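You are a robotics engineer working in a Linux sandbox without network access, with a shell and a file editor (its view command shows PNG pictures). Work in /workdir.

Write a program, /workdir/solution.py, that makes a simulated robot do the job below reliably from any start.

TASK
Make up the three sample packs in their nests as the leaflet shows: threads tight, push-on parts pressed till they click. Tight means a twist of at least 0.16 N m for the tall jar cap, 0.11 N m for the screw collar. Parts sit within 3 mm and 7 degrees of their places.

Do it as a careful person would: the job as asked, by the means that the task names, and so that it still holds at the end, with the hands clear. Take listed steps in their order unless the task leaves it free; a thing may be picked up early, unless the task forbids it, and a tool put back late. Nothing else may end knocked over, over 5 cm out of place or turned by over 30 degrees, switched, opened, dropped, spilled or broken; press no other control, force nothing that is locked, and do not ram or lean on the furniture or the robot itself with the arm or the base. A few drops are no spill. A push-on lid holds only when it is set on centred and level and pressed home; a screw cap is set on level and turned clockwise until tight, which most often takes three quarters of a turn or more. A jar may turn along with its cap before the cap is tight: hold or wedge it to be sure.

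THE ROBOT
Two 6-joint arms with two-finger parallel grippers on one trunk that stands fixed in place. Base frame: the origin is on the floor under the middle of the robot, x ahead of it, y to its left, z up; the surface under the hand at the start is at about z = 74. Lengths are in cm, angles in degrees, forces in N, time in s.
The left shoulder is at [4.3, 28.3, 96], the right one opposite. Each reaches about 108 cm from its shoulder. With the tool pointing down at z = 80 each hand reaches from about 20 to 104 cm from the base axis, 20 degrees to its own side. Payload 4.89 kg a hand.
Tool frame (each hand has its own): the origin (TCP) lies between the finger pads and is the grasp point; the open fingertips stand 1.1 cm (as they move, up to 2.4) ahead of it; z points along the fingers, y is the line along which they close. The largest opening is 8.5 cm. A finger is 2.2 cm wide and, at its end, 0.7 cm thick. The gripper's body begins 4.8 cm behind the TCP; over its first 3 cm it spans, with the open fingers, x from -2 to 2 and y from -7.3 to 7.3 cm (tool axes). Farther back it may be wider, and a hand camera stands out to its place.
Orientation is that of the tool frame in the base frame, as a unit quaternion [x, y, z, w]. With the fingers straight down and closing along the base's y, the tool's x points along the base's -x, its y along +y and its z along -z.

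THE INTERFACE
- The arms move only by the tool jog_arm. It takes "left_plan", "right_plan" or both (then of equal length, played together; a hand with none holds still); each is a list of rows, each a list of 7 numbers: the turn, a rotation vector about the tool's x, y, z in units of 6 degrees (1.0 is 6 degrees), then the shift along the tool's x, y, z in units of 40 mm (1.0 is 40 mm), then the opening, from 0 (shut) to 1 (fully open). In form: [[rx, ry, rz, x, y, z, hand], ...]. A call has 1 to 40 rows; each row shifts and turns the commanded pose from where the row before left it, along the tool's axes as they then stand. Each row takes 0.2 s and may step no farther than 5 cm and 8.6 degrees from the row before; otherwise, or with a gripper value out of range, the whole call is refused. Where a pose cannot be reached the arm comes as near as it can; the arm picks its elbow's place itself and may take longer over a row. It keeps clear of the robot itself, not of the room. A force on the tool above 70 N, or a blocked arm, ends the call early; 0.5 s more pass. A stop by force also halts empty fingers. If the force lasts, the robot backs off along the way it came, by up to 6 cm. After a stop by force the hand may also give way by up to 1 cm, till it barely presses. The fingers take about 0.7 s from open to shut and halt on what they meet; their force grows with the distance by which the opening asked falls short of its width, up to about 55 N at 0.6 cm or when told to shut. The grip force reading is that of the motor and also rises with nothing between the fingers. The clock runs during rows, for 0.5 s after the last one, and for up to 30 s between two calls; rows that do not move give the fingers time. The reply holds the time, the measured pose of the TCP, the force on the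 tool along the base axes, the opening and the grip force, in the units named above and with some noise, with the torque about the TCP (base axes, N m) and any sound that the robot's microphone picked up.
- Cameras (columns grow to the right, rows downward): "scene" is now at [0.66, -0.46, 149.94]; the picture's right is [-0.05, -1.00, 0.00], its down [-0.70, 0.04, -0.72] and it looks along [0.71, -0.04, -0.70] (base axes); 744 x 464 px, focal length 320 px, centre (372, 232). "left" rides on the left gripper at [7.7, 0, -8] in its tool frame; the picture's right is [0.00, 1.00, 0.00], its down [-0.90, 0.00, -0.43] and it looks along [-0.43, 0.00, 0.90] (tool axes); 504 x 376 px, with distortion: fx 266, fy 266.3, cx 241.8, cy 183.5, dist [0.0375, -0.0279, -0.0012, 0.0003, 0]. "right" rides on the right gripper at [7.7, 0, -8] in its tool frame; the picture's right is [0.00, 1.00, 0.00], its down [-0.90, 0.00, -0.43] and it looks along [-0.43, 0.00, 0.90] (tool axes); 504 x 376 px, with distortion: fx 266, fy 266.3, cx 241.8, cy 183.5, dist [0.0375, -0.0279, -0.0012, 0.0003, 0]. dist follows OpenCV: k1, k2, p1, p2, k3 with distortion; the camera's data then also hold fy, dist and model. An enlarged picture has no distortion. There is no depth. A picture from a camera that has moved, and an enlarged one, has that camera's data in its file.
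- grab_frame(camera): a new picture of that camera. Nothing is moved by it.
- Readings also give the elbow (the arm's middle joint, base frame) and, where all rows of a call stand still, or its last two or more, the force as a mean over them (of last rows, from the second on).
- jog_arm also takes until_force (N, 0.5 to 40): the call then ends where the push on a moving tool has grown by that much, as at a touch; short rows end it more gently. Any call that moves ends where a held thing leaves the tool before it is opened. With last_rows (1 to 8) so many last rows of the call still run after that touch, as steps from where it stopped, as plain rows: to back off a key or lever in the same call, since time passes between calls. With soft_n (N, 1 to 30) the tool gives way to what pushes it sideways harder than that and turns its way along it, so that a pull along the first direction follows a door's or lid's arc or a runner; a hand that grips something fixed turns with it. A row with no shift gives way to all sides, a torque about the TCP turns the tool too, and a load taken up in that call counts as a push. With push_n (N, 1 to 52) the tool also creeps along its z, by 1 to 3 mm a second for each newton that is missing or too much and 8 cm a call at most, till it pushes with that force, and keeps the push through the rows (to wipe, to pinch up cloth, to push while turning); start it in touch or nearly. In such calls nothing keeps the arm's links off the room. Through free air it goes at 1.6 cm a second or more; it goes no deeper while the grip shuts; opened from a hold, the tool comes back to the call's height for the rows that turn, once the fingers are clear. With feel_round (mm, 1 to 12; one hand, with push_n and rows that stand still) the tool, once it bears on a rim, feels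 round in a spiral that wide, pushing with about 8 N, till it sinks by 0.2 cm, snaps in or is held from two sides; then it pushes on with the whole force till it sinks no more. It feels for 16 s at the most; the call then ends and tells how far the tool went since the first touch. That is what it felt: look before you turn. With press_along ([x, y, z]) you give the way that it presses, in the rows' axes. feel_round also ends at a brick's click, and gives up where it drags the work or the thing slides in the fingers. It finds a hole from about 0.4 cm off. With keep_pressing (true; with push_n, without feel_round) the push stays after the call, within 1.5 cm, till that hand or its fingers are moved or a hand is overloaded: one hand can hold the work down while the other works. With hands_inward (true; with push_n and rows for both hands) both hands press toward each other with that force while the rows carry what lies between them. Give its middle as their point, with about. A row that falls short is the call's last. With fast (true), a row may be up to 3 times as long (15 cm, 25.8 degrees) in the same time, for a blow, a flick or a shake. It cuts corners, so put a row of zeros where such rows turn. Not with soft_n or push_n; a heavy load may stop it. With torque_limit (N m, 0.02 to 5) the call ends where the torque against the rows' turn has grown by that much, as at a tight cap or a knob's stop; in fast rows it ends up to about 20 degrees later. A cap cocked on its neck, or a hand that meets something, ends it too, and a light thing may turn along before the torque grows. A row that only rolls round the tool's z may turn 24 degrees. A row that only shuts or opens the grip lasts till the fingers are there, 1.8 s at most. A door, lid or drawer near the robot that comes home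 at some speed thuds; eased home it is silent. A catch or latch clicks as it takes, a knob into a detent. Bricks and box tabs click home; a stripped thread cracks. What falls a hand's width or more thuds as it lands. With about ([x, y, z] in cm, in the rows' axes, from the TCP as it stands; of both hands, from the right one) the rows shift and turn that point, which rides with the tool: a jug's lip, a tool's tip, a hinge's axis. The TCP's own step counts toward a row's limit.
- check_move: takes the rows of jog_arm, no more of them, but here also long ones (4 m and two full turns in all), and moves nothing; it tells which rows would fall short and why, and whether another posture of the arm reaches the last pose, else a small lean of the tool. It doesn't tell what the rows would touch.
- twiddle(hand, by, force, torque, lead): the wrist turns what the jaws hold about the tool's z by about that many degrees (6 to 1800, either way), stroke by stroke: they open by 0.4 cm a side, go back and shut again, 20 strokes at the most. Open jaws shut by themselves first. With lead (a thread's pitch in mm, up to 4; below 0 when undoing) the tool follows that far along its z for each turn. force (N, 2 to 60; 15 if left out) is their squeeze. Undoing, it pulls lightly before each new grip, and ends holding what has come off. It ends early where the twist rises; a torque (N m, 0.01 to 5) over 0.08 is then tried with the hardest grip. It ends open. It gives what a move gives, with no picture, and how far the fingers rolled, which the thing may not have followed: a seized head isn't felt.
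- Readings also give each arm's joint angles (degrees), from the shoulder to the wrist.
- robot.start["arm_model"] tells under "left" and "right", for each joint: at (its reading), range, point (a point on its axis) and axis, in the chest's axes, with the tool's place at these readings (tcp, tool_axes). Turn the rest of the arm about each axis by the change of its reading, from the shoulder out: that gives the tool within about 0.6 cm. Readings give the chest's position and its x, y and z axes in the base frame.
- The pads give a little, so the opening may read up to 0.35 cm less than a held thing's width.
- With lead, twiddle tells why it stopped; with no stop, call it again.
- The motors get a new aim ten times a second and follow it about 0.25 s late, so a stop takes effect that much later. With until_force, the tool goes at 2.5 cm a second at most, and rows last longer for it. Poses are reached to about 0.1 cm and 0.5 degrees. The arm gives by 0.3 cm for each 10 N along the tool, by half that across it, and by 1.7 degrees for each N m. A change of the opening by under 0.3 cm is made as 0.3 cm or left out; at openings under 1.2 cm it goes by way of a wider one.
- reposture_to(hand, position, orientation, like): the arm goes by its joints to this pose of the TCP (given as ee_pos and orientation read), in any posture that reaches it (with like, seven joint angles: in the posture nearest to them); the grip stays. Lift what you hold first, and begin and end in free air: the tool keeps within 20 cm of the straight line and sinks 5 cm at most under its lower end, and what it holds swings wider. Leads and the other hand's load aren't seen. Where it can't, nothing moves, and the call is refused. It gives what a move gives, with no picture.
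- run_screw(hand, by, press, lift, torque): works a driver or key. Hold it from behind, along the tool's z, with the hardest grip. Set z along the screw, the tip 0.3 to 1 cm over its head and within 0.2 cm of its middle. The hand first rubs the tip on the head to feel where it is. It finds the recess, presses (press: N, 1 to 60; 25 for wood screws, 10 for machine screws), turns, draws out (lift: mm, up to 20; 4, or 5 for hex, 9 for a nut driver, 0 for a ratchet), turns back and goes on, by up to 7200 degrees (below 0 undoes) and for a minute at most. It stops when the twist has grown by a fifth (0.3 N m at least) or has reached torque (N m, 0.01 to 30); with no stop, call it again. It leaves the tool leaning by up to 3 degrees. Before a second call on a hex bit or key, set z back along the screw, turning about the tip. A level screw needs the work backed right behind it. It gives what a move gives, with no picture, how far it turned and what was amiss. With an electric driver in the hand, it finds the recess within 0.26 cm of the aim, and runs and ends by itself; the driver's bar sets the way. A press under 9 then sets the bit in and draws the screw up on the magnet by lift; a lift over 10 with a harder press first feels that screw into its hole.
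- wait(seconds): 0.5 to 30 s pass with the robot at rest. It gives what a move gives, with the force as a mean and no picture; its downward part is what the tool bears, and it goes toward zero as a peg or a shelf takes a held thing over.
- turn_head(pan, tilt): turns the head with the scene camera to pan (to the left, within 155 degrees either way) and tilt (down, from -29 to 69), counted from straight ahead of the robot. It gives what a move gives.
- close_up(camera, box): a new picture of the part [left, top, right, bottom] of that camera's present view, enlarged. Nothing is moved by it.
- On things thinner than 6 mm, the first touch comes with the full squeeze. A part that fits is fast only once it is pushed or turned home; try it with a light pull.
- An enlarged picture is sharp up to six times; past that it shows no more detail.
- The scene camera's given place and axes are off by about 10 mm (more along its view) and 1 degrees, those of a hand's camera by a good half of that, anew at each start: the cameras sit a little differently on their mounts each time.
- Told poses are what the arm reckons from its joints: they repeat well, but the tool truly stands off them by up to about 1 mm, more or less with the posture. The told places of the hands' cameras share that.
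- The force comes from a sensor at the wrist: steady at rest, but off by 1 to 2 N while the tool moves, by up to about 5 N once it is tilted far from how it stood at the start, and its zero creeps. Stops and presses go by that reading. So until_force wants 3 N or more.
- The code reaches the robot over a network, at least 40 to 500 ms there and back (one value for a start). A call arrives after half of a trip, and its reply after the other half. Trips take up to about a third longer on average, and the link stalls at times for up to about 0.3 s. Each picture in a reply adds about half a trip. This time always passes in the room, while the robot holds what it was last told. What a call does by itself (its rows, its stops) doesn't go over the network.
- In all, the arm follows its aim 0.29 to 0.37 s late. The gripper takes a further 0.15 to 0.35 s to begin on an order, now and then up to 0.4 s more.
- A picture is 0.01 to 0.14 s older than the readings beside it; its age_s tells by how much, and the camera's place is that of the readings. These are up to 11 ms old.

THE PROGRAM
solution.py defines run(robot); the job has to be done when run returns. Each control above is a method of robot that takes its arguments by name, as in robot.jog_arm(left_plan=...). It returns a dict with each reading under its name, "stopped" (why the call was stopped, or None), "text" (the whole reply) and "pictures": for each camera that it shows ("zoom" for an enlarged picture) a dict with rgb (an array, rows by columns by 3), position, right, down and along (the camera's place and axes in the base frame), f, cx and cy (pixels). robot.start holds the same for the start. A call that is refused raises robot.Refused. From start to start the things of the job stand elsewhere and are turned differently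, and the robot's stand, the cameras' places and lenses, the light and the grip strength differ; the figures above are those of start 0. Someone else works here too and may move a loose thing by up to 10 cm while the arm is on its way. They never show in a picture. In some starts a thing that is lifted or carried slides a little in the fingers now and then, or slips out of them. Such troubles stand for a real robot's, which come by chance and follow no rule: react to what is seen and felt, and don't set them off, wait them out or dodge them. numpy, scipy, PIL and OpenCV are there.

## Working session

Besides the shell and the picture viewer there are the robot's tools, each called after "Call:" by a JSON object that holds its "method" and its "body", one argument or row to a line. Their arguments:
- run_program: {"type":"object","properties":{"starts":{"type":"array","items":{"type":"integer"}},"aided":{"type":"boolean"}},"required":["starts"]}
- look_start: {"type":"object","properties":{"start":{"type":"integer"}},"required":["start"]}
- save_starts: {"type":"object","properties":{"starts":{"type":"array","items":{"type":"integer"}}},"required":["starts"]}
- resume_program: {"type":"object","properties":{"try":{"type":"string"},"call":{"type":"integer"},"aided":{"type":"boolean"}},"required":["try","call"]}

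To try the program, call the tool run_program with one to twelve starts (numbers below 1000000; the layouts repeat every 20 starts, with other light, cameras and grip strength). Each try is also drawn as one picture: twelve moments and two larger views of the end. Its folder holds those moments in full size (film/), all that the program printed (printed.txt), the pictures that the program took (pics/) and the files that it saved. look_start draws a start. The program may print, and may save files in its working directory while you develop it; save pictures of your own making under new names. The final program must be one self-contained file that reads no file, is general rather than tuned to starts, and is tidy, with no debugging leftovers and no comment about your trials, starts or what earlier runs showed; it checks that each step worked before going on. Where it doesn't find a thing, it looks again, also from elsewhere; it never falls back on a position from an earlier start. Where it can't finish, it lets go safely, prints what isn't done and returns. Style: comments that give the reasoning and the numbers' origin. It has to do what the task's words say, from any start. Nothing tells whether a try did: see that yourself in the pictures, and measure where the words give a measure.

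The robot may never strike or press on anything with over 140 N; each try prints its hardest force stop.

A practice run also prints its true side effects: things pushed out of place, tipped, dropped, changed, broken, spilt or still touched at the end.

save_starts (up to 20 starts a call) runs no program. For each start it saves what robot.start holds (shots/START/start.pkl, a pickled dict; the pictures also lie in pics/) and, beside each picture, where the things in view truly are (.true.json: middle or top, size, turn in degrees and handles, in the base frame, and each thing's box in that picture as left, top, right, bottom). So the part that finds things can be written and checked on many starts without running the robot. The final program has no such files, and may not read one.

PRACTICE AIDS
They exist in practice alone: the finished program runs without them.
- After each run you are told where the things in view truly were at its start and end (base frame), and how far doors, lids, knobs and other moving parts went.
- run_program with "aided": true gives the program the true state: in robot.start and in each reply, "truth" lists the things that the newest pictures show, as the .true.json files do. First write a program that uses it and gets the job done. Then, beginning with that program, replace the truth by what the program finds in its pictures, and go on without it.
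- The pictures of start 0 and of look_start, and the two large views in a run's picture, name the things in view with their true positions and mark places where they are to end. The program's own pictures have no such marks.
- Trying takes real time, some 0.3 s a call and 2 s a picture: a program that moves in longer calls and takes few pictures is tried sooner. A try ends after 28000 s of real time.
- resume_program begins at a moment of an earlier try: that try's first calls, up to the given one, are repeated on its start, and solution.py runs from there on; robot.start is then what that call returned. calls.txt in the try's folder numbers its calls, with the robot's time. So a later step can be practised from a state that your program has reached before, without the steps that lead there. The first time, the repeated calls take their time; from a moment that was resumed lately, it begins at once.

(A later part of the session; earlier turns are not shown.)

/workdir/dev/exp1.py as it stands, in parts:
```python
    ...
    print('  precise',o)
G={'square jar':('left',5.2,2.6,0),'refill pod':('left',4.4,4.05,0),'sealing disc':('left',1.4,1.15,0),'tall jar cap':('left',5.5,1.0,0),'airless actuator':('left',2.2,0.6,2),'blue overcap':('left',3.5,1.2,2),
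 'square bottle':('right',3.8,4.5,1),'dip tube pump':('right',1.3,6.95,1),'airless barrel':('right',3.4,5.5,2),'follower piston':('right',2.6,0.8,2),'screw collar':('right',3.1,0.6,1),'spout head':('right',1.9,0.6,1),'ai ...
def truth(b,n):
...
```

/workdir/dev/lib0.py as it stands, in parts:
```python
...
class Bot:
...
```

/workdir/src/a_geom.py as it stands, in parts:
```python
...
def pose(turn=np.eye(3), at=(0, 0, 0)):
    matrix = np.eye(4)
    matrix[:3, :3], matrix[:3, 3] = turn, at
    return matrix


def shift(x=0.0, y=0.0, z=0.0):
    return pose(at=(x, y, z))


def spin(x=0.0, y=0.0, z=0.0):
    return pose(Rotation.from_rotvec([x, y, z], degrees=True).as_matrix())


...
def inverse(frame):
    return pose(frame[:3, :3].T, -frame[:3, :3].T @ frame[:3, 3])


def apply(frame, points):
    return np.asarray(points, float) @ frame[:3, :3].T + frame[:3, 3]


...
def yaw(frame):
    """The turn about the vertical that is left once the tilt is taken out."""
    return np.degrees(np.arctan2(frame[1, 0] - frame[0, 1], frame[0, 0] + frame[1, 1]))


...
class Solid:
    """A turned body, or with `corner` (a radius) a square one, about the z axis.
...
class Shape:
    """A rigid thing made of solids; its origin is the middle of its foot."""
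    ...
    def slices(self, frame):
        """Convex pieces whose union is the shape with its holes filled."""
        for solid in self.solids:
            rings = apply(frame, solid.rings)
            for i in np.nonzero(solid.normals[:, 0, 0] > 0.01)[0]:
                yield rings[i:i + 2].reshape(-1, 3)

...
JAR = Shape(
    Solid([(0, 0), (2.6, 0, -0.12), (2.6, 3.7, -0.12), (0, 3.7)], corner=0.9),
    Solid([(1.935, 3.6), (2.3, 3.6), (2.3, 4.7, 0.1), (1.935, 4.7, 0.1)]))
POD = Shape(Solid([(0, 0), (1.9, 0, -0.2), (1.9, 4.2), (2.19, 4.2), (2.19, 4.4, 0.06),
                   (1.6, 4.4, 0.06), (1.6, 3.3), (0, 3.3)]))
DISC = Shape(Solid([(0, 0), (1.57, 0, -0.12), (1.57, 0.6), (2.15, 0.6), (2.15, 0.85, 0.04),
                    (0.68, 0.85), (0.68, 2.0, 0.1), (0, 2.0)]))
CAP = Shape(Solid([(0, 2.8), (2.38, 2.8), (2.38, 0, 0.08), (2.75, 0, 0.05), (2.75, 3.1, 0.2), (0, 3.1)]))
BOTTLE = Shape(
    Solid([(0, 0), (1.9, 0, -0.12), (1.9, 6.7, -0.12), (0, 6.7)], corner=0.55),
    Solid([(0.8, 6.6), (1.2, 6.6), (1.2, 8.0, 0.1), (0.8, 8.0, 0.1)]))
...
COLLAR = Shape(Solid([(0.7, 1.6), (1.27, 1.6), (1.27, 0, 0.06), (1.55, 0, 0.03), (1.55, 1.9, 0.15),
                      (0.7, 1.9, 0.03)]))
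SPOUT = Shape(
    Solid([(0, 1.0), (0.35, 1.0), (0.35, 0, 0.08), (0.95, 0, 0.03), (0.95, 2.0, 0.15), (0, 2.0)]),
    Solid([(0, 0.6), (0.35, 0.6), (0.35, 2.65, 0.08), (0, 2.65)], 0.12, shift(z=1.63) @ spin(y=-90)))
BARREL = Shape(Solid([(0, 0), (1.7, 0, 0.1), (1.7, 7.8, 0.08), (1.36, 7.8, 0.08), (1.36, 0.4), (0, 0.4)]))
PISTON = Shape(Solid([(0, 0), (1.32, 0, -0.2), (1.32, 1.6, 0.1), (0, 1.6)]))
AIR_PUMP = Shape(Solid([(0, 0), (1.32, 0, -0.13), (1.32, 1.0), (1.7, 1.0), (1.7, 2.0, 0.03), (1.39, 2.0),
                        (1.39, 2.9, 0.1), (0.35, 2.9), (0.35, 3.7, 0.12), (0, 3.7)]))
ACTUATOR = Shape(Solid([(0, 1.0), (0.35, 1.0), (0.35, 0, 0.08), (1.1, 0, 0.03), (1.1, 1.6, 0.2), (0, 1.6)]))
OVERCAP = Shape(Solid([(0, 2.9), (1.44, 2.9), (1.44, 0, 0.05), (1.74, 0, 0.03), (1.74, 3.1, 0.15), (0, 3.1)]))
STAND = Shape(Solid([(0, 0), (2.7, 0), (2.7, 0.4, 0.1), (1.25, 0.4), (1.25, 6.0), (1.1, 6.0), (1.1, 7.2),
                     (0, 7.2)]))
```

View /tmp/a.png

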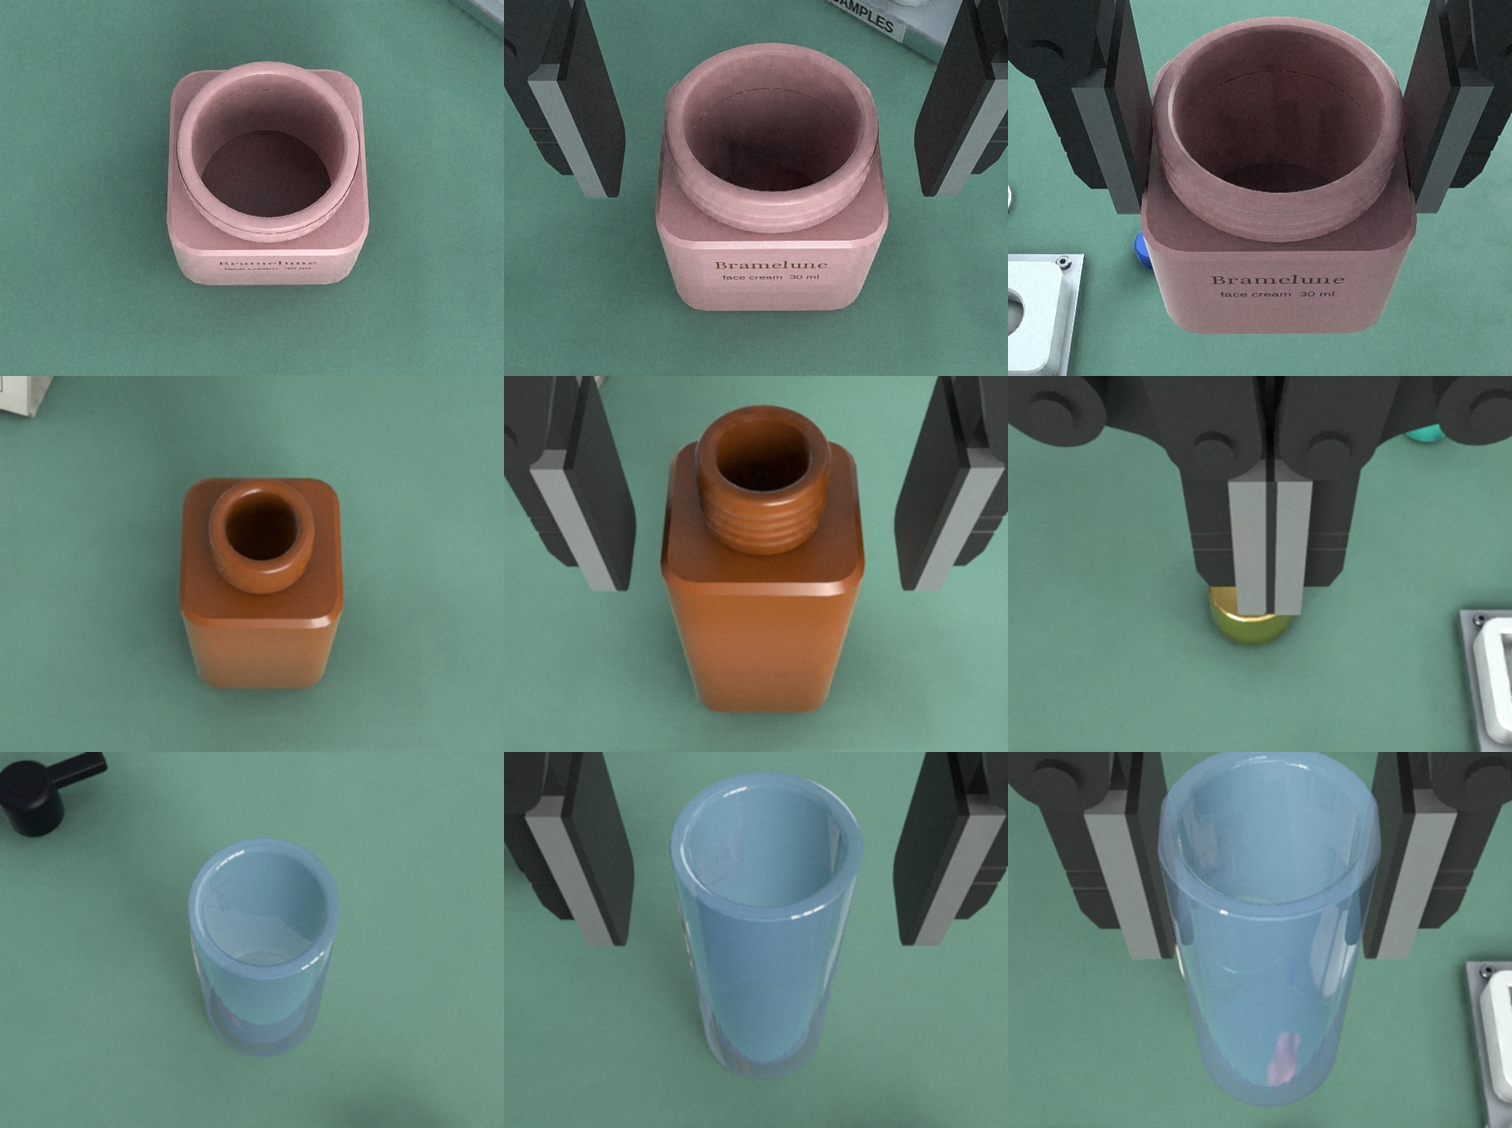

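```bash
cd /workdir/src; cat > b_parts.py <<'E'


class Fixture(Shape):
    """Three blocks on a plate, along y; x points away from the robot."""

    PITCH, TOP, FLOOR = 8.6, 3.0, 1.4

    def __init__(self):
        block = [(0, 0), (3.7, 0), (3.7, self.TOP, -0.1), (0, self.TOP)]
        plate = [(0, 0), (4.3, 0), (4.3, 0.8), (0, 0.8)]
        super().__init__(*[Solid(block, 1.05, shift(y=k * self.PITCH)) for k in (1, 0, -1)],
                         *[Solid(plate, 0.1, shift(y=y)) for y in (10.2, 3.4, -3.4, -10.2)])
        # White on white, only the feet of the chamfers round blocks and pockets show well.
        points, tangents = [], []
        for k, pocket in zip((1, 0, -1), ((2.64, 0.0), (1.93, 0.0), (1.735, None))):
            for (half, corner), z in (((3.7, 1.05), self.TOP - 0.1), (pocket, self.TOP - 0.15)):
                ring = Solid([(0, 0), (half, 0), (half, z), (0, z)], corner)
                keep = np.linalg.norm(ring.rings[2], axis=1) < np.hypot(half * 1.38, z)
                points.append(ring.rings[2, keep] + [0, k * self.PITCH, 0])
                tangents.append(np.cross([0, 0, 1], ring.normals[1, keep]))
        self.lines = np.vstack(points), np.vstack(tangents)

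    def edges(self, frame, eye):
        return apply(frame, self.lines[0]), self.lines[1] @ frame[:3, :3].T


FIXTURE = Fixture()

# The leaflet is a 42 x 28 cm board that leans back by 20 degrees, here made of narrow strips.
LEAFLET = Shape(*[
    Solid([(0, 0), (0.5, 0), *[(0.5, z) for z in np.linspace(3.5, 28.2, 8)], (0, 28.2)], 0.0,
          spin(y=20) @ shift(0.5, y))
    for y in np.arange(-20.5, 21)])

# Colours as log(red / green), log(blue / green) and log(brightness), each less the mat's, which
# takes out light and colour cast. Lit faces, shaded faces and glare have an entry each.
COLOURS = {
    "mat": [(0, 0, 0), (0.02, 0.01, -0.6)],
    "white": [(0.25, 0.10, 0.5), (0.21, 0.13, -0.2)],
    "paper": [(0.27, 0.02, 0.2)],
    "pink": [(0.52, 0.11, 0.1), (0.75, 0.11, -0.8)],
    "gold": [(0.38, -0.42, 0.2), (0.14, -0.5, -0.4), (0.32, -0.17, 0.9)],
    "brown": [(0.65, -0.25, -0.7), (0.8, -0.45, -0.2), (0.5, -0.12, -0.9)],
    "teal": [(-0.45, 0.02, 0)],
    "sky": [(-0.01, 0.22, -0.1)],
    "blue": [(-0.02, 0.42, 0)],
    "navy": [(-0.25, 0.7, -0.2), (0, 0.62, 0.2)],
    "black": [(0.12, 0.15, -1.5)],
}
PALE = ("white", "paper")


class Thing:
    """Something to be found: it shows `colours`, and `extras` in places (label, glare, shade).

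    Its outline repeats with every `period` degrees of turn; 0 stands for a round thing.
    """

    def __init__(self, name, shape, colours, extras=(), period=0):
        self.name, self.shape, self.colours, self.extras, self.period = name, shape, colours, extras, period
        self.frame = None


THINGS = [
    Thing("square jar", JAR, ("pink",), ("brown", "black"), 90),
    Thing("square bottle", BOTTLE, ("brown",), ("paper", "white", "black", "pink", "gold"), 90),
    Thing("airless barrel", BARREL, ("sky",), ("blue", "paper", "white")),
    Thing("refill pod", POD, ("teal",), PALE),
    Thing("follower piston", PISTON, ("navy",), ("blue",)),
    Thing("sealing disc", DISC, PALE),
    Thing("screw collar", COLLAR, ("gold",), ("brown", "black", "paper", "white")),
    Thing("airless pump", AIR_PUMP, PALE, ("sky", "black")),
    Thing("tall jar cap", CAP, ("gold",), ("brown", "paper", "white")),
    Thing("spout head", SPOUT, ("black",), (), 360),
    Thing("airless actuator", ACTUATOR, PALE),
    Thing("blue overcap", OVERCAP, ("blue",), ("sky", "navy")),
    Thing("dip tube stand", Shape(*STAND.solids, Solid([(0, 7.2), (0.65, 7.2), (0.65, 8.8), (0.34, 8.8), (0.34, 9.7), (0, 9.7)])), PALE, ("sky",)),
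]
E
cat > c_view.py <<'E'


# ---------------------------------------------------------------------------
# Pictures
# ---------------------------------------------------------------------------

TABLE = 74.0


def paint(image, corners, value):
    """Fills the convex hull of some pixel positions."""
    corners = np.int32(np.round(np.clip(corners, -9000, 9000) * 4))
    cv2.fillConvexPoly(image, cv2.convexHull(corners), value, shift=2)


def grow(mask, pixels):
    size = 2 * max(int(round(pixels)), 1) + 1
    return cv2.dilate(mask, cv2.getStructuringElement(cv2.MORPH_ELLIPSE, (size, size)))


class View:
    """A picture without distortion, the pose of its camera, and where it tells nothing."""

    def __init__(self, picture, frame):
        self.frame, self.focal = frame, picture["f"]
        self.centre = np.array([picture["cx"], picture["cy"]]) - 0.5
        self.rgb = cv2.GaussianBlur(picture["rgb"].astype(np.float32), (0, 0), 1.0)
        # The root evens out the grain between bright and dark.
        self.tones = np.sqrt(self.rgb + 8)
        self.blind = np.zeros(self.rgb.shape[:2], np.uint8)
        self.names = self.name_colours()

    @property
    def eye(self):
        return self.frame[:3, 3]

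    def name_colours(self):
        red, green, blue = np.log(self.rgb + 6).transpose(2, 0, 1)
        colour = np.dstack([red - green, blue - green, (red + green + blue) / 3])
        # The mat is the cluster nearest to plain green; white lies twice as far as any cast moves it.
        some, mat = colour[::4, ::4].reshape(-1, 3), np.array([-0.30, -0.08, 4.75])
        for radius in (0.14, 0.10, 0.06):
            near = (np.linalg.norm(some[:, :2] - mat[:2], axis=1) < radius) & (some[:, 2] > 3.9)
            mat = np.median(some[near], axis=0) if near.sum() > 50 else mat
        # Shading changes brightness far more than hue, so brightness counts a quarter.
        weight = np.float32([1, 1, 0.25])
        colour = (colour - np.float32(mat)) * weight
        kinds, samples = zip(*[(k, c) for k, name in enumerate(COLOURS) for c in COLOURS[name]])
        samples = np.float32(samples) * weight
        return np.uint8(kinds)[(colour @ samples.T - (samples ** 2).sum(1) / 2).argmax(2)]

    def showing(self, colours):
        return np.array([name in colours for name in COLOURS])[self.names] & (self.blind == 0)

    def project(self, points, frame=None):
        local = apply(inverse(self.frame if frame is None else frame), points)
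        return self.focal * local[..., :2] / np.maximum(local[..., 2:], 0.5) + self.centre

    def scale(self, point):
        """Pixels per centimetre at a point."""
        return self.focal / max((point - self.eye) @ self.frame[:3, 2], 0.5)

    def on_level(self, pixel, z):
        ray = self.frame[:3, :3] @ [*(pixel - self.centre) / self.focal, 1]
        return self.eye + ray * (z - self.eye[2]) / min(ray[2], -1e-3)

    def pick(self, image, pixels, outside=0):
        column, row = np.moveaxis(np.int32(np.round(np.clip(pixels, -1, 9000))), -1, 0)
        rows, columns = image.shape
        inside = (row >= 0) & (row < rows) & (column >= 0) & (column < columns)
        return np.where(inside, image[row * inside, column * inside], outside)

    def sees(self, points):
        return self.pick(self.blind, self.project(points), 1) == 0

    def tone(self, pixels):
        return cv2.remap(self.tones, np.float32(pixels), None, cv2.INTER_CUBIC,
                         borderMode=cv2.BORDER_REPLICATE)

    def cover(self, pieces, margin):
        """Marks convex pieces, with a margin in centimetres, as telling nothing."""
        mask, scale = np.zeros_like(self.blind), 0
        for piece in pieces:
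            paint(mask, self.project(piece), 1)
            scale = scale or self.scale(piece.mean(0))
        self.blind |= grow(mask, min(margin * scale, 25))

    def match(self, thing, frame, reach):
        """Slides the thing's silhouette by up to `reach` cm to where its colours fill it and no more.

        Returns the pose there and a score: 1 for a perfect match, 0 for none.
        """
        middle = apply(frame, thing.shape.middle)
        scale, pixel = self.scale(middle), self.project(middle)
        outline = [self.project(piece) for piece in thing.shape.slices(frame)]
        rim, reach = max(0.35 * scale, 2), int(reach * scale) + 2
        low = np.int32(np.vstack(outline).min(0) - rim - 2)
        size = np.int32(np.vstack(outline).max(0) + rim + 3) - low
        if size.max() > 1500:
            return frame, 0.0
        inside = np.zeros(size[::-1], np.uint8)
        for piece in outline:
            paint(inside, piece - low, 1)
        ring = grow(inside, rim) - inside
        move = np.float32([[1, 0, reach - low[0]], [0, 1, reach - low[1]]])
        names = cv2.warpAffine(np.where(self.blind, np.uint8(len(COLOURS)), self.names), move,
                               size + 2 * reach, flags=cv2.INTER_NEAREST, borderValue=len(COLOURS))
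        score = 0
        # What is hidden counts a little both ways, so a half-hidden thing is a poor match.
        for mask, own, extra, hidden in ((inside, 1, 0.7, 0.3), (ring, -1, -0.3, -0.2)):
            worth = [own if c in thing.colours else extra * (c in thing.extras) for c in COLOURS]
            score = score + cv2.matchTemplate(np.float32(worth + [hidden])[names],
                                              np.float32(mask / mask.sum()), cv2.TM_CCORR)
        _, best, _, where = cv2.minMaxLoc(score)
        return shift(*self.on_level(pixel + where - reach, middle[2]) - middle) @ frame, best

    def candidates(self, thing, rests):
        """The best pose of a thing, out of those it may rest in, on each patch of its colour."""
        shape, found = thing.shape, []
        patches = cv2.morphologyEx(np.uint8(self.showing(thing.colours)), cv2.MORPH_OPEN, np.ones((3, 3)))
        _, _, stats, middles = cv2.connectedComponentsWithStats(patches)
        for (_, _, width, height, area), pixel in zip(stats[1:], middles[1:]):
            spot = self.on_level(pixel, TABLE + shape.height / 2)
            scale = self.scale(spot)
            if not (25 < spot[0] < 130 and abs(spot[1]) < 80 and 0.2 < area / (shape.size * scale) ** 2 < 40):
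                continue
            reach = min(max(width, height) / scale / 2, 15) + shape.size / 2
            tries = []
            for rest in rests:
                x, y, _ = spot - apply(rest, shape.middle)
                tries.append(self.match(thing, shift(x, y) @ rest, reach))
            frame, score = max(tries, key=lambda entry: entry[1])
            if score > 0.25:
                found.append(self.match(thing, frame, 0.5))
        return found
E
cat > /tmp/a.py <<'E'
import sys,pickle,time
exec(''.join(open('/workdir/src/'+f).read() for f in ('a_geom.py','b_parts.py','c_view.py')))
def told(p): return pose(Rotation.from_matrix(np.column_stack([p['right'],p['down'],p['along']])).as_matrix(),p['position'])
PAL=np.uint8([(0,70,0),(255,255,255),(220,200,140),(255,120,160),(255,200,0),(130,60,0),(0,220,200),(140,190,255),(40,90,255),(0,0,160),(0,0,0)])
def rests(t): return [shift(z=TABLE)@spin(z=a) for a in (range(0,t.period,15) if t.period else [0])]
for s in map(int,sys.argv[1:]):
    d=pickle.load(open(f'/workdir/runs/012_start{s}/data.pkl','rb')); t0=time.time()
    v=View(d['scene'],told(d['scene']))
    fx=Thing('fixture',FIXTURE,PALE,('sky','black')); lf=Thing('leaflet',LEAFLET,('paper',),('white',))
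    C=v.candidates(fx,[shift(z=TABLE)@spin(z=a) for a in range(-30,31,5)]); print([(f[:2,3].round(1),round(yaw(f)),round(sc,2)) for f,sc in C],time.time()-t0)
    fx.frame=max(C,key=lambda e:e[1])[0]
    C=v.candidates(lf,[shift(z=TABLE)@spin(z=a) for a in range(-20,21,4)]); print([(f[:2,3].round(1),round(yaw(f)),round(sc,2)) for f,sc in C],d['truth']['leaflet']['centre'],d['truth']['leaflet']['yaw']+90,time.time()-t0)
    lf.frame=max(C,key=lambda e:e[1])[0]
    A=[];ims=[]
    for p in d['tiles']:
        w=View(p,told(p)); w.cover(FIXTURE.slices(fx.frame),.6); w.cover(LEAFLET.slices(lf.frame),1.); ims.append(PAL[w.names]//(1+w.blind[...,None]))
        for t in THINGS: A+=[(sc,t.name,f) for f,sc in w.candidates(t,rests(t))]
    for t in THINGS:
        c=np.array(d['truth'][t.name]['centre'][:2]); L=sorted([(round(sc,2),(f[:2,3]-c).round(1).tolist()) for sc,n,f in A if n==t.name],reverse=True)
        good=[e for e in L if np.hypot(*e[1])<4][:1]; bad=[e for e in L if np.hypot(*e[1])>=4][:2]
        rival=max([(round(sc,2),n) for sc,n,f in A if n!=t.name and np.hypot(*(f[:2,3]-c))<4],default=None)
        print('  ',t.name,good,'else',bad,'rival',rival)
    print(time.time()-t0)
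    cv2.imwrite('/tmp/a.png',np.vstack([np.hstack(ims[3:]),np.hstack(ims[:3])])[...,::-1]); cv2.imwrite('/tmp/b.png',PAL[v.names][...,::-1])
E
python3 /tmp/a.py 1 6
```

```text
[(array([65.1, -9.6]), 0, 0.9)] 0.1430072784423828
[] [91.9, -8.4, 87.3] 1.0 0.1463158130645752Traceback (most recent call last):
  File "/tmp/a.py", line 13, in <module>
    lf.frame=max(C,key=lambda e:e[1])[0]
             ~~~^^^^^^^^^^^^^^^^^^^^^
ValueError: max() iterable argument is empty
```

View /tmp/a.png

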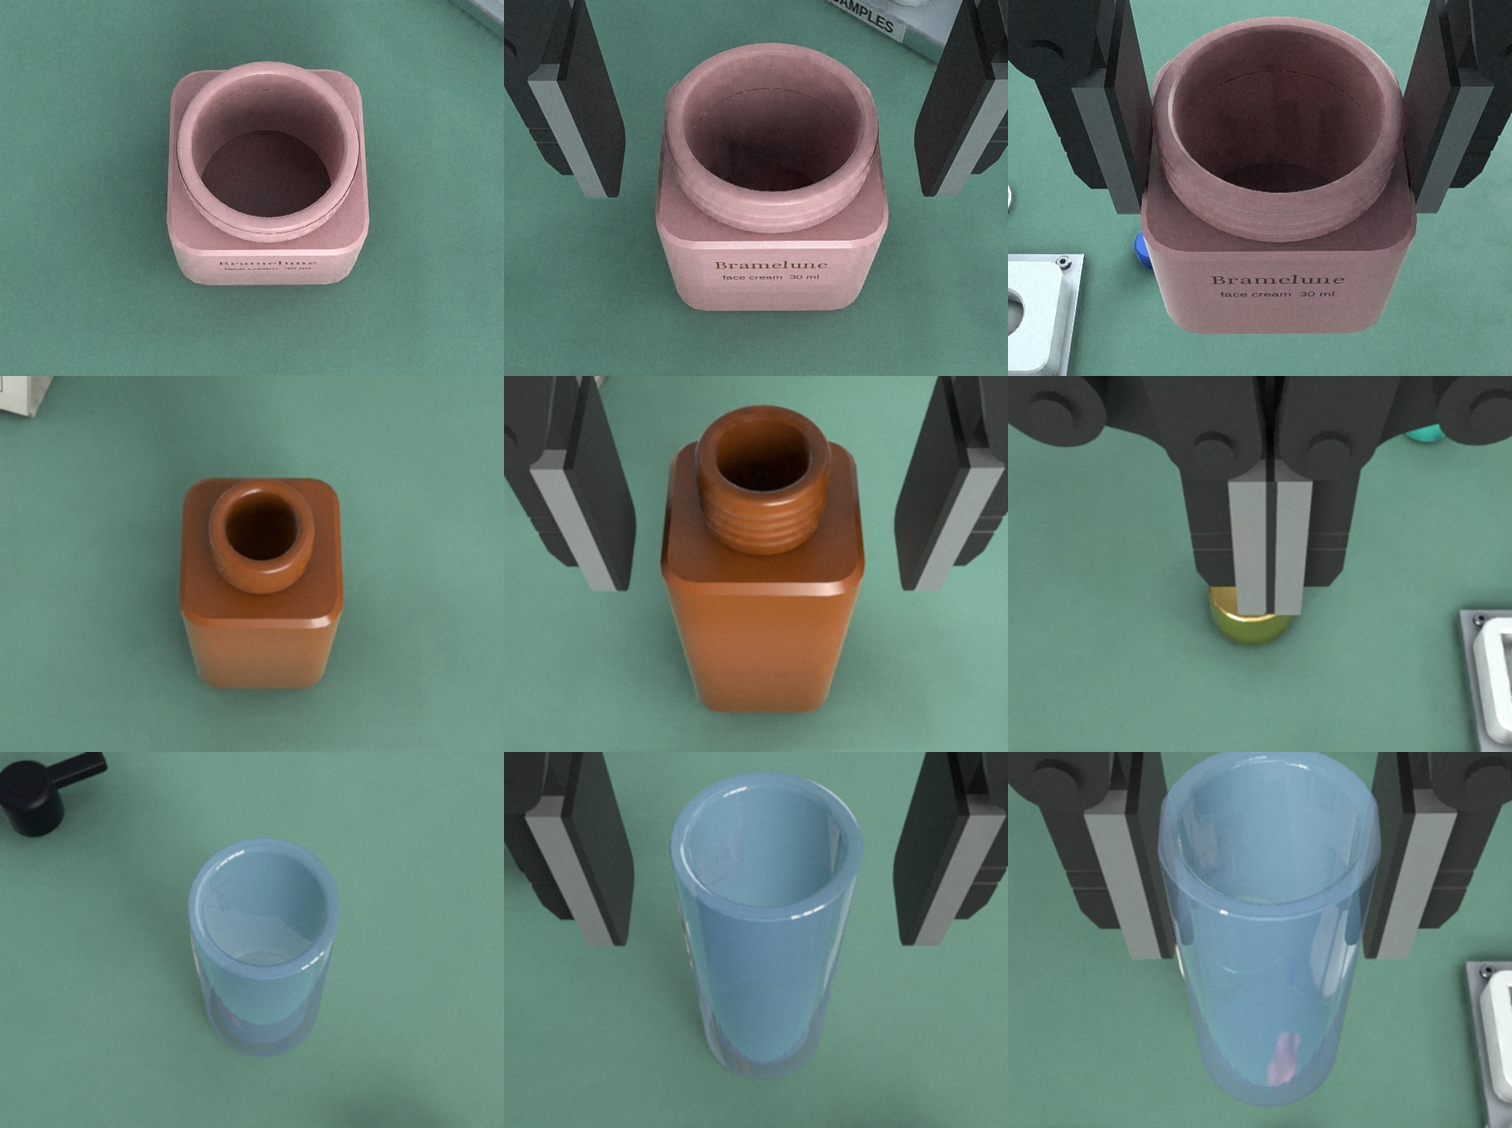

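```bash
cd /workdir; cat > /tmp/b.py <<'E'
import sys,pickle,time
exec(''.join(open('/workdir/src/'+f).read() for f in ('a_geom.py','b_parts.py','c_view.py')))
def told(p): return pose(Rotation.from_matrix(np.column_stack([p['right'],p['down'],p['along']])).as_matrix(),p['position'])
PAL=np.uint8([(0,70,0),(255,255,255),(220,200,140),(255,120,160),(255,200,0),(130,60,0),(0,220,200),(140,190,255),(40,90,255),(0,0,160),(0,0,0)])
ims=[]
for s in (1,2,4):
    d=pickle.load(open(f'/workdir/runs/012_start{s}/data.pkl','rb'))
    v=View(d['scene'],told(d['scene'])); ims.append(np.hstack([d['scene']['rgb'],PAL[v.names]]))
cv2.imwrite('/tmp/b.png',np.vstack(ims)[...,::-1])
E
python3 /tmp/b.py
```

```text
(no output)
```

View /tmp/b.png

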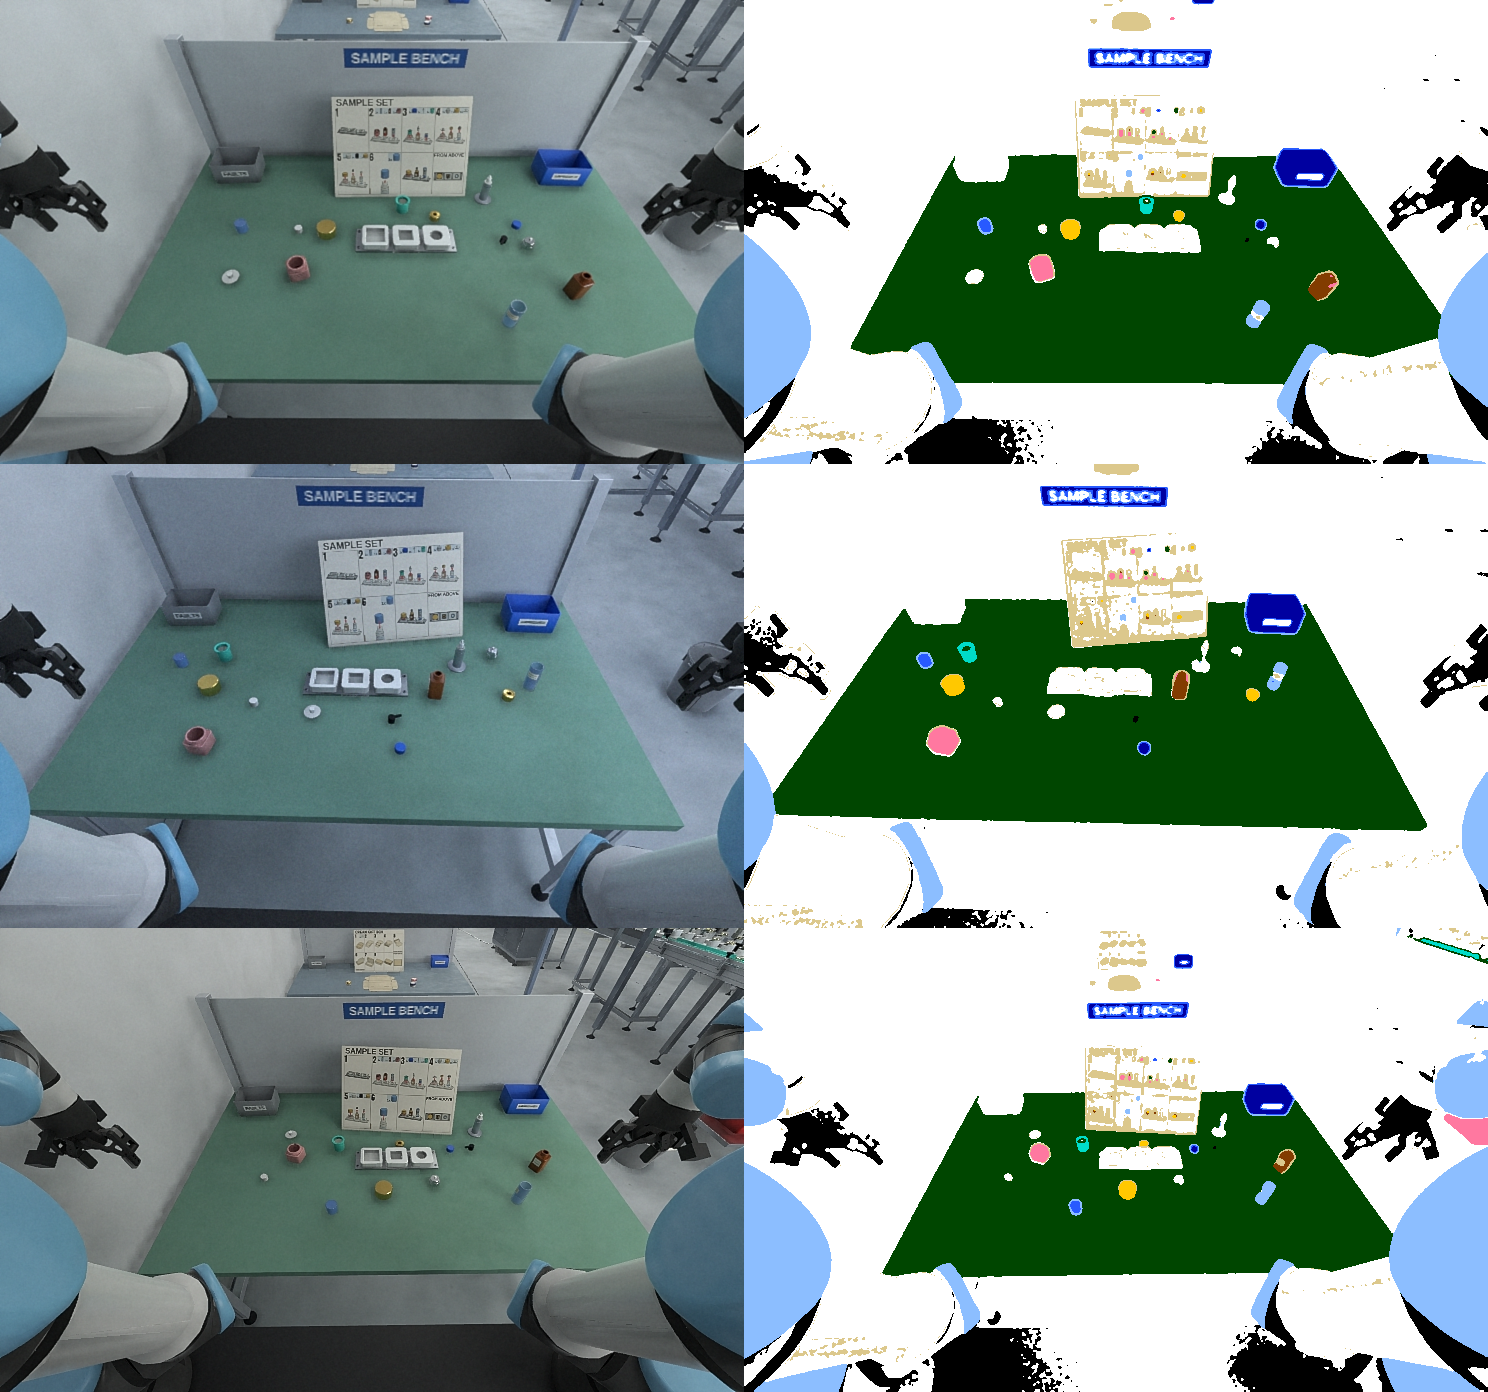

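```bash
cd /workdir; sed -i 's/"paper": \[(0.27, 0.02, 0.2)\]/"paper": [(0.27, 0.03, 0.5), (0.26, 0.02, -0.1)]/; s/"black": \[(0.12, 0.15, -1.5)\]/"black": [(0.1, 0.12, -1.25)]/; s/(0.02, 0.01, -0.6)\]/(0.01, 0.0, -0.5)]/' src/b_parts.py; python3 /tmp/a.py 1 2 4
```

```text
[(array([65.1, -9.6]), 0, 0.9)] 0.11712169647216797
[(array([ 81.2, -10.7]), 0, 0.48)] [91.9, -8.4, 87.3] 1.0 0.2894737720489502
   square jar [(0.92, [1.0, -0.3])] else [] rival None
   square bottle [(0.93, [0.4, -1.0])] else [] rival None
   airless barrel [(0.89, [0.5, -0.9])] else [(0.61, [-9.0, 72.4]), (0.58, [-9.3, -9.6])] rival (0.58, 'airless pump')
   refill pod [(0.48, [1.2, -0.9])] else [] rival None
   follower piston [(0.94, [0.9, -1.2])] else [] rival None
   sealing disc [(0.85, [1.1, -0.0])] else [(0.66, [13.0, -83.0]), (0.62, [13.3, -82.8])] rival (0.62, 'airless pump')
   screw collar [(0.93, [1.3, -0.9])] else [(0.46, [-3.1, 33.6]), (0.37, [-3.0, 33.5])] rival (0.35, 'tall jar cap')
   airless pump [(0.74, [0.8, -1.2])] else [(0.62, [-10.2, 80.3]), (0.58, [-22.2, 10.0])] rival (0.66, 'sealing disc')
   tall jar cap [(0.96, [1.3, -0.5])] else [(0.35, [4.9, -32.9]), (0.35, [4.9, -33.0])] rival (0.46, 'screw collar')
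   spout head [(0.8, [1.7, -1.5])] else [(0.3, [31.2, -19.6]), (0.27, [42.1, -20.5])] rival None
   airless actuator [(0.92, [1.4, -0.3])] else [(0.56, [26.0, -86.5]), (0.48, [23.9, -62.3])] rival (0.5, 'airless pump')
   blue overcap [(0.93, [1.5, -0.1])] else [] rival None
   dip tube stand [(0.87, [1.3, -1.2])] else [(0.45, [-28.9, 73.1]), (0.43, [-50.4, -33.7])] rival (0.52, 'airless pump')
1.2151422500610352
[(array([72.3,  4.4]), 0, 0.88)] 0.10155248641967773
[(array([86.6, -6.8]), 4, 0.6)] [101.8, -4.1, 87.3] 9.0 0.26633334159851074
   square jar [(0.94, [-0.3, -1.3])] else [] rival None
   square bottle [(0.88, [-1.9, -1.2])] else [] rival None
   airless barrel [(0.87, [-2.4, -1.1])] else [(0.55, [-45.0, 82.5]), (0.43, [-38.6, -23.7])] rival (0.61, 'airless pump')
   refill pod [(0.89, [-0.7, -2.2])] else [] rival (0.33, 'airless actuator')
   follower piston [(0.9, [-1.4, -0.8])] else [] rival None
   sealing disc [(0.94, [-1.1, -1.3])] else [(0.59, [15.5, -41.2]), (0.57, [22.5, -52.1])] rival (0.62, 'airless pump')
   screw collar [(0.92, [-2.3, -1.0])] else [(0.36, [3.4, 79.2]), (0.36, [2.3, 81.3])] rival (0.31, 'tall jar cap')
   airless pump [(0.53, [-1.5, -1.8])] else [(0.62, [-24.8, 48.4]), (0.61, [-11.2, -11.3])] rival (0.57, 'sealing disc')
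   tall jar cap [(0.95, [-0.4, -1.7])] else [(0.31, [-2.3, -81.2]), (0.31, [-2.3, -81.3])] rival (0.36, 'screw collar')
   spout head [(0.72, [-1.6, -0.2])] else [(0.44, [38.3, -36.8]), (0.39, [49.0, -38.9])] rival None
   airless actuator [(0.95, [-0.7, -1.5])] else [(0.58, [33.6, -81.1]), (0.52, [12.7, -58.0])] rival (0.48, 'airless pump')
   blue overcap [(0.93, [-0.4, -2.2])] else [] rival None
   dip tube stand [(0.68, [-2.1, -1.4])] else [(0.46, [-9.0, -20.4]), (0.43, [-18.8, 38.6])] rival (0.59, 'sealing disc')
1.2218050956726074
[(array([68.7, -8.8]), 0, 0.9)] 0.06319046020507812
[(array([80.5, -9. ]), -8, 0.65)] [92.6, -10.8, 87.3] -5.0 0.21936392784118652
   square jar [(0.96, [-0.9, 0.7])] else [] rival None
   square bottle [(0.89, [0.1, -0.3])] else [] rival (0.69, 'airless actuator')
   airless barrel [(0.94, [-0.2, -0.3])] else [(0.48, [-23.3, 4.0]), (0.36, [-24.3, 86.5])] rival (0.49, 'airless pump')
   refill pod [(0.83, [-0.7, 0.6])] else [] rival (0.46, 'airless actuator')
   follower piston [(0.94, [-0.2, 0.1])] else [] rival None
   sealing disc [(0.92, [-0.9, 0.9])] else [(0.63, [-22.6, -51.0]), (0.63, [-22.7, -50.7])] rival (0.58, 'airless pump')
   screw collar [(0.47, [-0.4, 0.4])] else [(0.36, [-19.8, 5.5])] rival None
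   airless pump [(0.69, [0.1, 0.1])] else [(0.58, [21.9, 50.8]), (0.56, [22.6, -19.4])] rival (0.63, 'sealing disc')
   tall jar cap [(0.96, [-0.6, 0.3])] else [] rival (0.36, 'screw collar')
   spout head [(0.83, [0.1, -0.7])] else [(0.33, [25.3, -19.2]), (0.26, [35.7, -19.8])] rival (0.31, 'airless pump')
   airless actuator [(0.92, [-1.2, 0.6])] else [(0.69, [5.5, -92.9]), (0.67, [5.5, -92.8])] rival (0.48, 'airless pump')
   blue overcap [(0.92, [-1.0, 0.5])] else [] rival None
   dip tube stand [(0.86, [0.2, 0.1])] else [(0.4, [-54.3, -23.9]), (0.39, [28.8, 71.6])] rival (0.56, 'airless pump')
1.2600345611572266
```

```bash
cd /workdir; cat > /tmp/b.py <<'E'
import sys,pickle,time
exec(''.join(open('/workdir/src/'+f).read() for f in ('a_geom.py','b_parts.py','c_view.py')))
def told(p): return pose(Rotation.from_matrix(np.column_stack([p['right'],p['down'],p['along']])).as_matrix(),p['position'])
PAL=np.uint8([(0,70,0),(255,255,255),(220,200,140),(255,120,160),(255,200,0),(130,60,0),(0,220,200),(140,190,255),(40,90,255),(0,0,160),(0,0,0)])
ims=[]
for s,off in ((1,(1.3,-.9)),(2,(-1.5,-1.5)),(4,(-.4,.4))):
    d=pickle.load(open(f'/workdir/runs/012_start{s}/data.pkl','rb'))
    v=View(d['scene'],told(d['scene'])); t=d['truth']['leaflet']
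    T=shift(*(np.array(t['centre'][:2])+off),74)@spin(z=t['yaw']+90)@shift(-9.65)
    P=v.project(apply(T@spin(y=20),[(0,-21,0),(0,21,0),(0,21,28.2),(0,-21,28.2)]))
    o=[]
    for im in (d['scene']['rgb'],PAL[v.names]):
        im=cv2.resize(im,None,fx=3,fy=3,interpolation=cv2.INTER_NEAREST); cv2.polylines(im,[np.int32(P*3+1)],True,(255,0,0),1); o.append(im[150:660,900:1560])
    ims.append(np.vstack(o))
    L=np.log(v.rgb+6); print([(np.array([l[0]-l[1],l[2]-l[1],l.mean()])).round(2) for l in (np.median(L[y-8:y+8,x-8:x+8].reshape(-1,3),0) for x,y in np.int32([P.mean(0),P.mean(0)-[100,30],(372,330)]))])
cv2.imwrite('/tmp/b.png',np.hstack(ims)[...,::-1])
E
python3 /tmp/b.py
```

```text
[array([-0.03, -0.04,  5.09], dtype=float32), array([-0.09,  0.03,  4.66], dtype=float32), array([-0.31, -0.1 ,  4.66], dtype=float32)]
[array([-0.06,  0.04,  5.14], dtype=float32), array([-0.13,  0.11,  4.58], dtype=float32), array([-0.34, -0.01,  4.72], dtype=float32)]
[array([-0.  , -0.07,  5.02], dtype=float32), array([-0.06,  0.01,  4.65], dtype=float32), array([-0.29, -0.13,  4.6 ], dtype=float32)]
```

View /tmp/b.png

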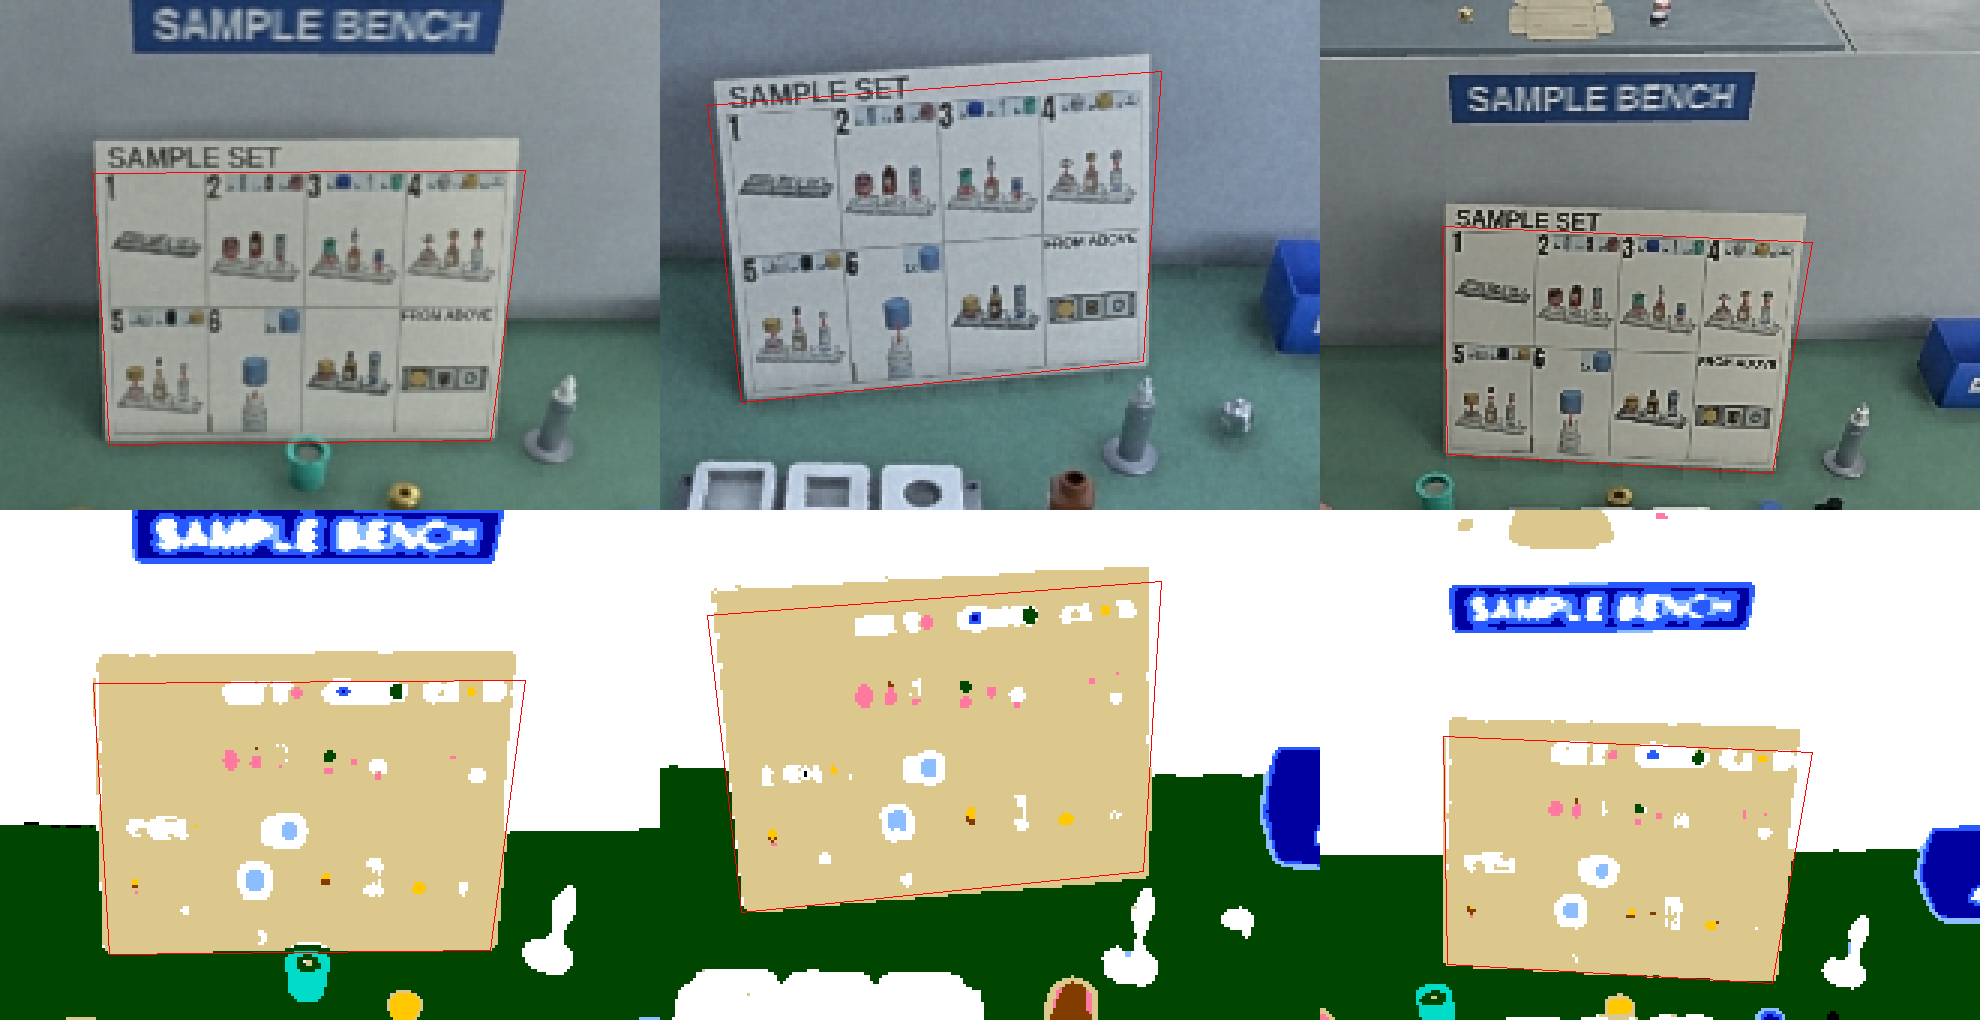

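```bash
cd /workdir; python3 - <<'E'
import pickle,numpy as np,sys
sys.path.insert(0,'src')
from a_geom import *
S=pickle.load(open('runs/005_start0/shots.pkl','rb'))
for s in S: print(s['tag'],s['hand'],s['p'],round(yaw(pose(s['R']@np.diag([-1,1,-1])))),round(s['pic']['f']))
E
cat > dev/c3.py <<'E'
def run(robot):
    b=Bot(robot)
    r=robot.check_move(left_plan=[[0,0,0,-12,0,0,1]]); print({k:v for k,v in r.items() if k!='pictures'})
    r=robot.check_move(left_plan=[[0,0,0,-1,0,0,1],[0,0,3,0,0,0,1]]); print({k:v for k,v in r.items() if k!='pictures'})
    r=robot.check_move(left_plan=[[0,0,0,0,-13,0,1]]); print(r['text'])
    r=robot.check_move(left_plan=[[0,0,0,0,0,0,1],[0,20,0,0,0,0,1]]); print(r['text'])
    r=robot.jog_arm(left_plan=[[0,0,0,.1,0,0,1]]); print(r['text']); print([k for k in r])
E
cat dev/lib0.py dev/c3.py > solution.py
```

```text
full left [73.12  1.5  93.31] 0 264
frame left [73.12  1.5  93.31] 0 266
nest left [73.12  1.5  93.31] 0 482
nest left [78.26  1.52 93.63] 0 480
nest left [66.29  1.61 89.81] 0 482
nest left [76.73 -2.69 93.3 ] 80 481
nest left [76.74  5.75 93.28] -80 482
nest left [78.09  1.98 99.72] -140 582
nest left [ 73.54   1.53 103.43] 0 654
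nest left [76.64  1.51 86.06] 0 420
full right [73.12  1.43 93.33] 0 264
frame right [73.12  1.43 93.33] 0 266
nest right [73.12  1.43 93.33] 0 483
nest right [77.6   1.41 93.61] 0 478
nest right [66.26  1.54 89.87] 0 482
nest right [76.85  5.77 93.31] -80 482
nest right [76.72 -2.73 93.28] 80 480
nest right [78.11  0.92 99.77] 140 584
nest right [ 73.53   1.48 103.45] 0 651
nest right [76.56  1.48 86.01] 0 422
```

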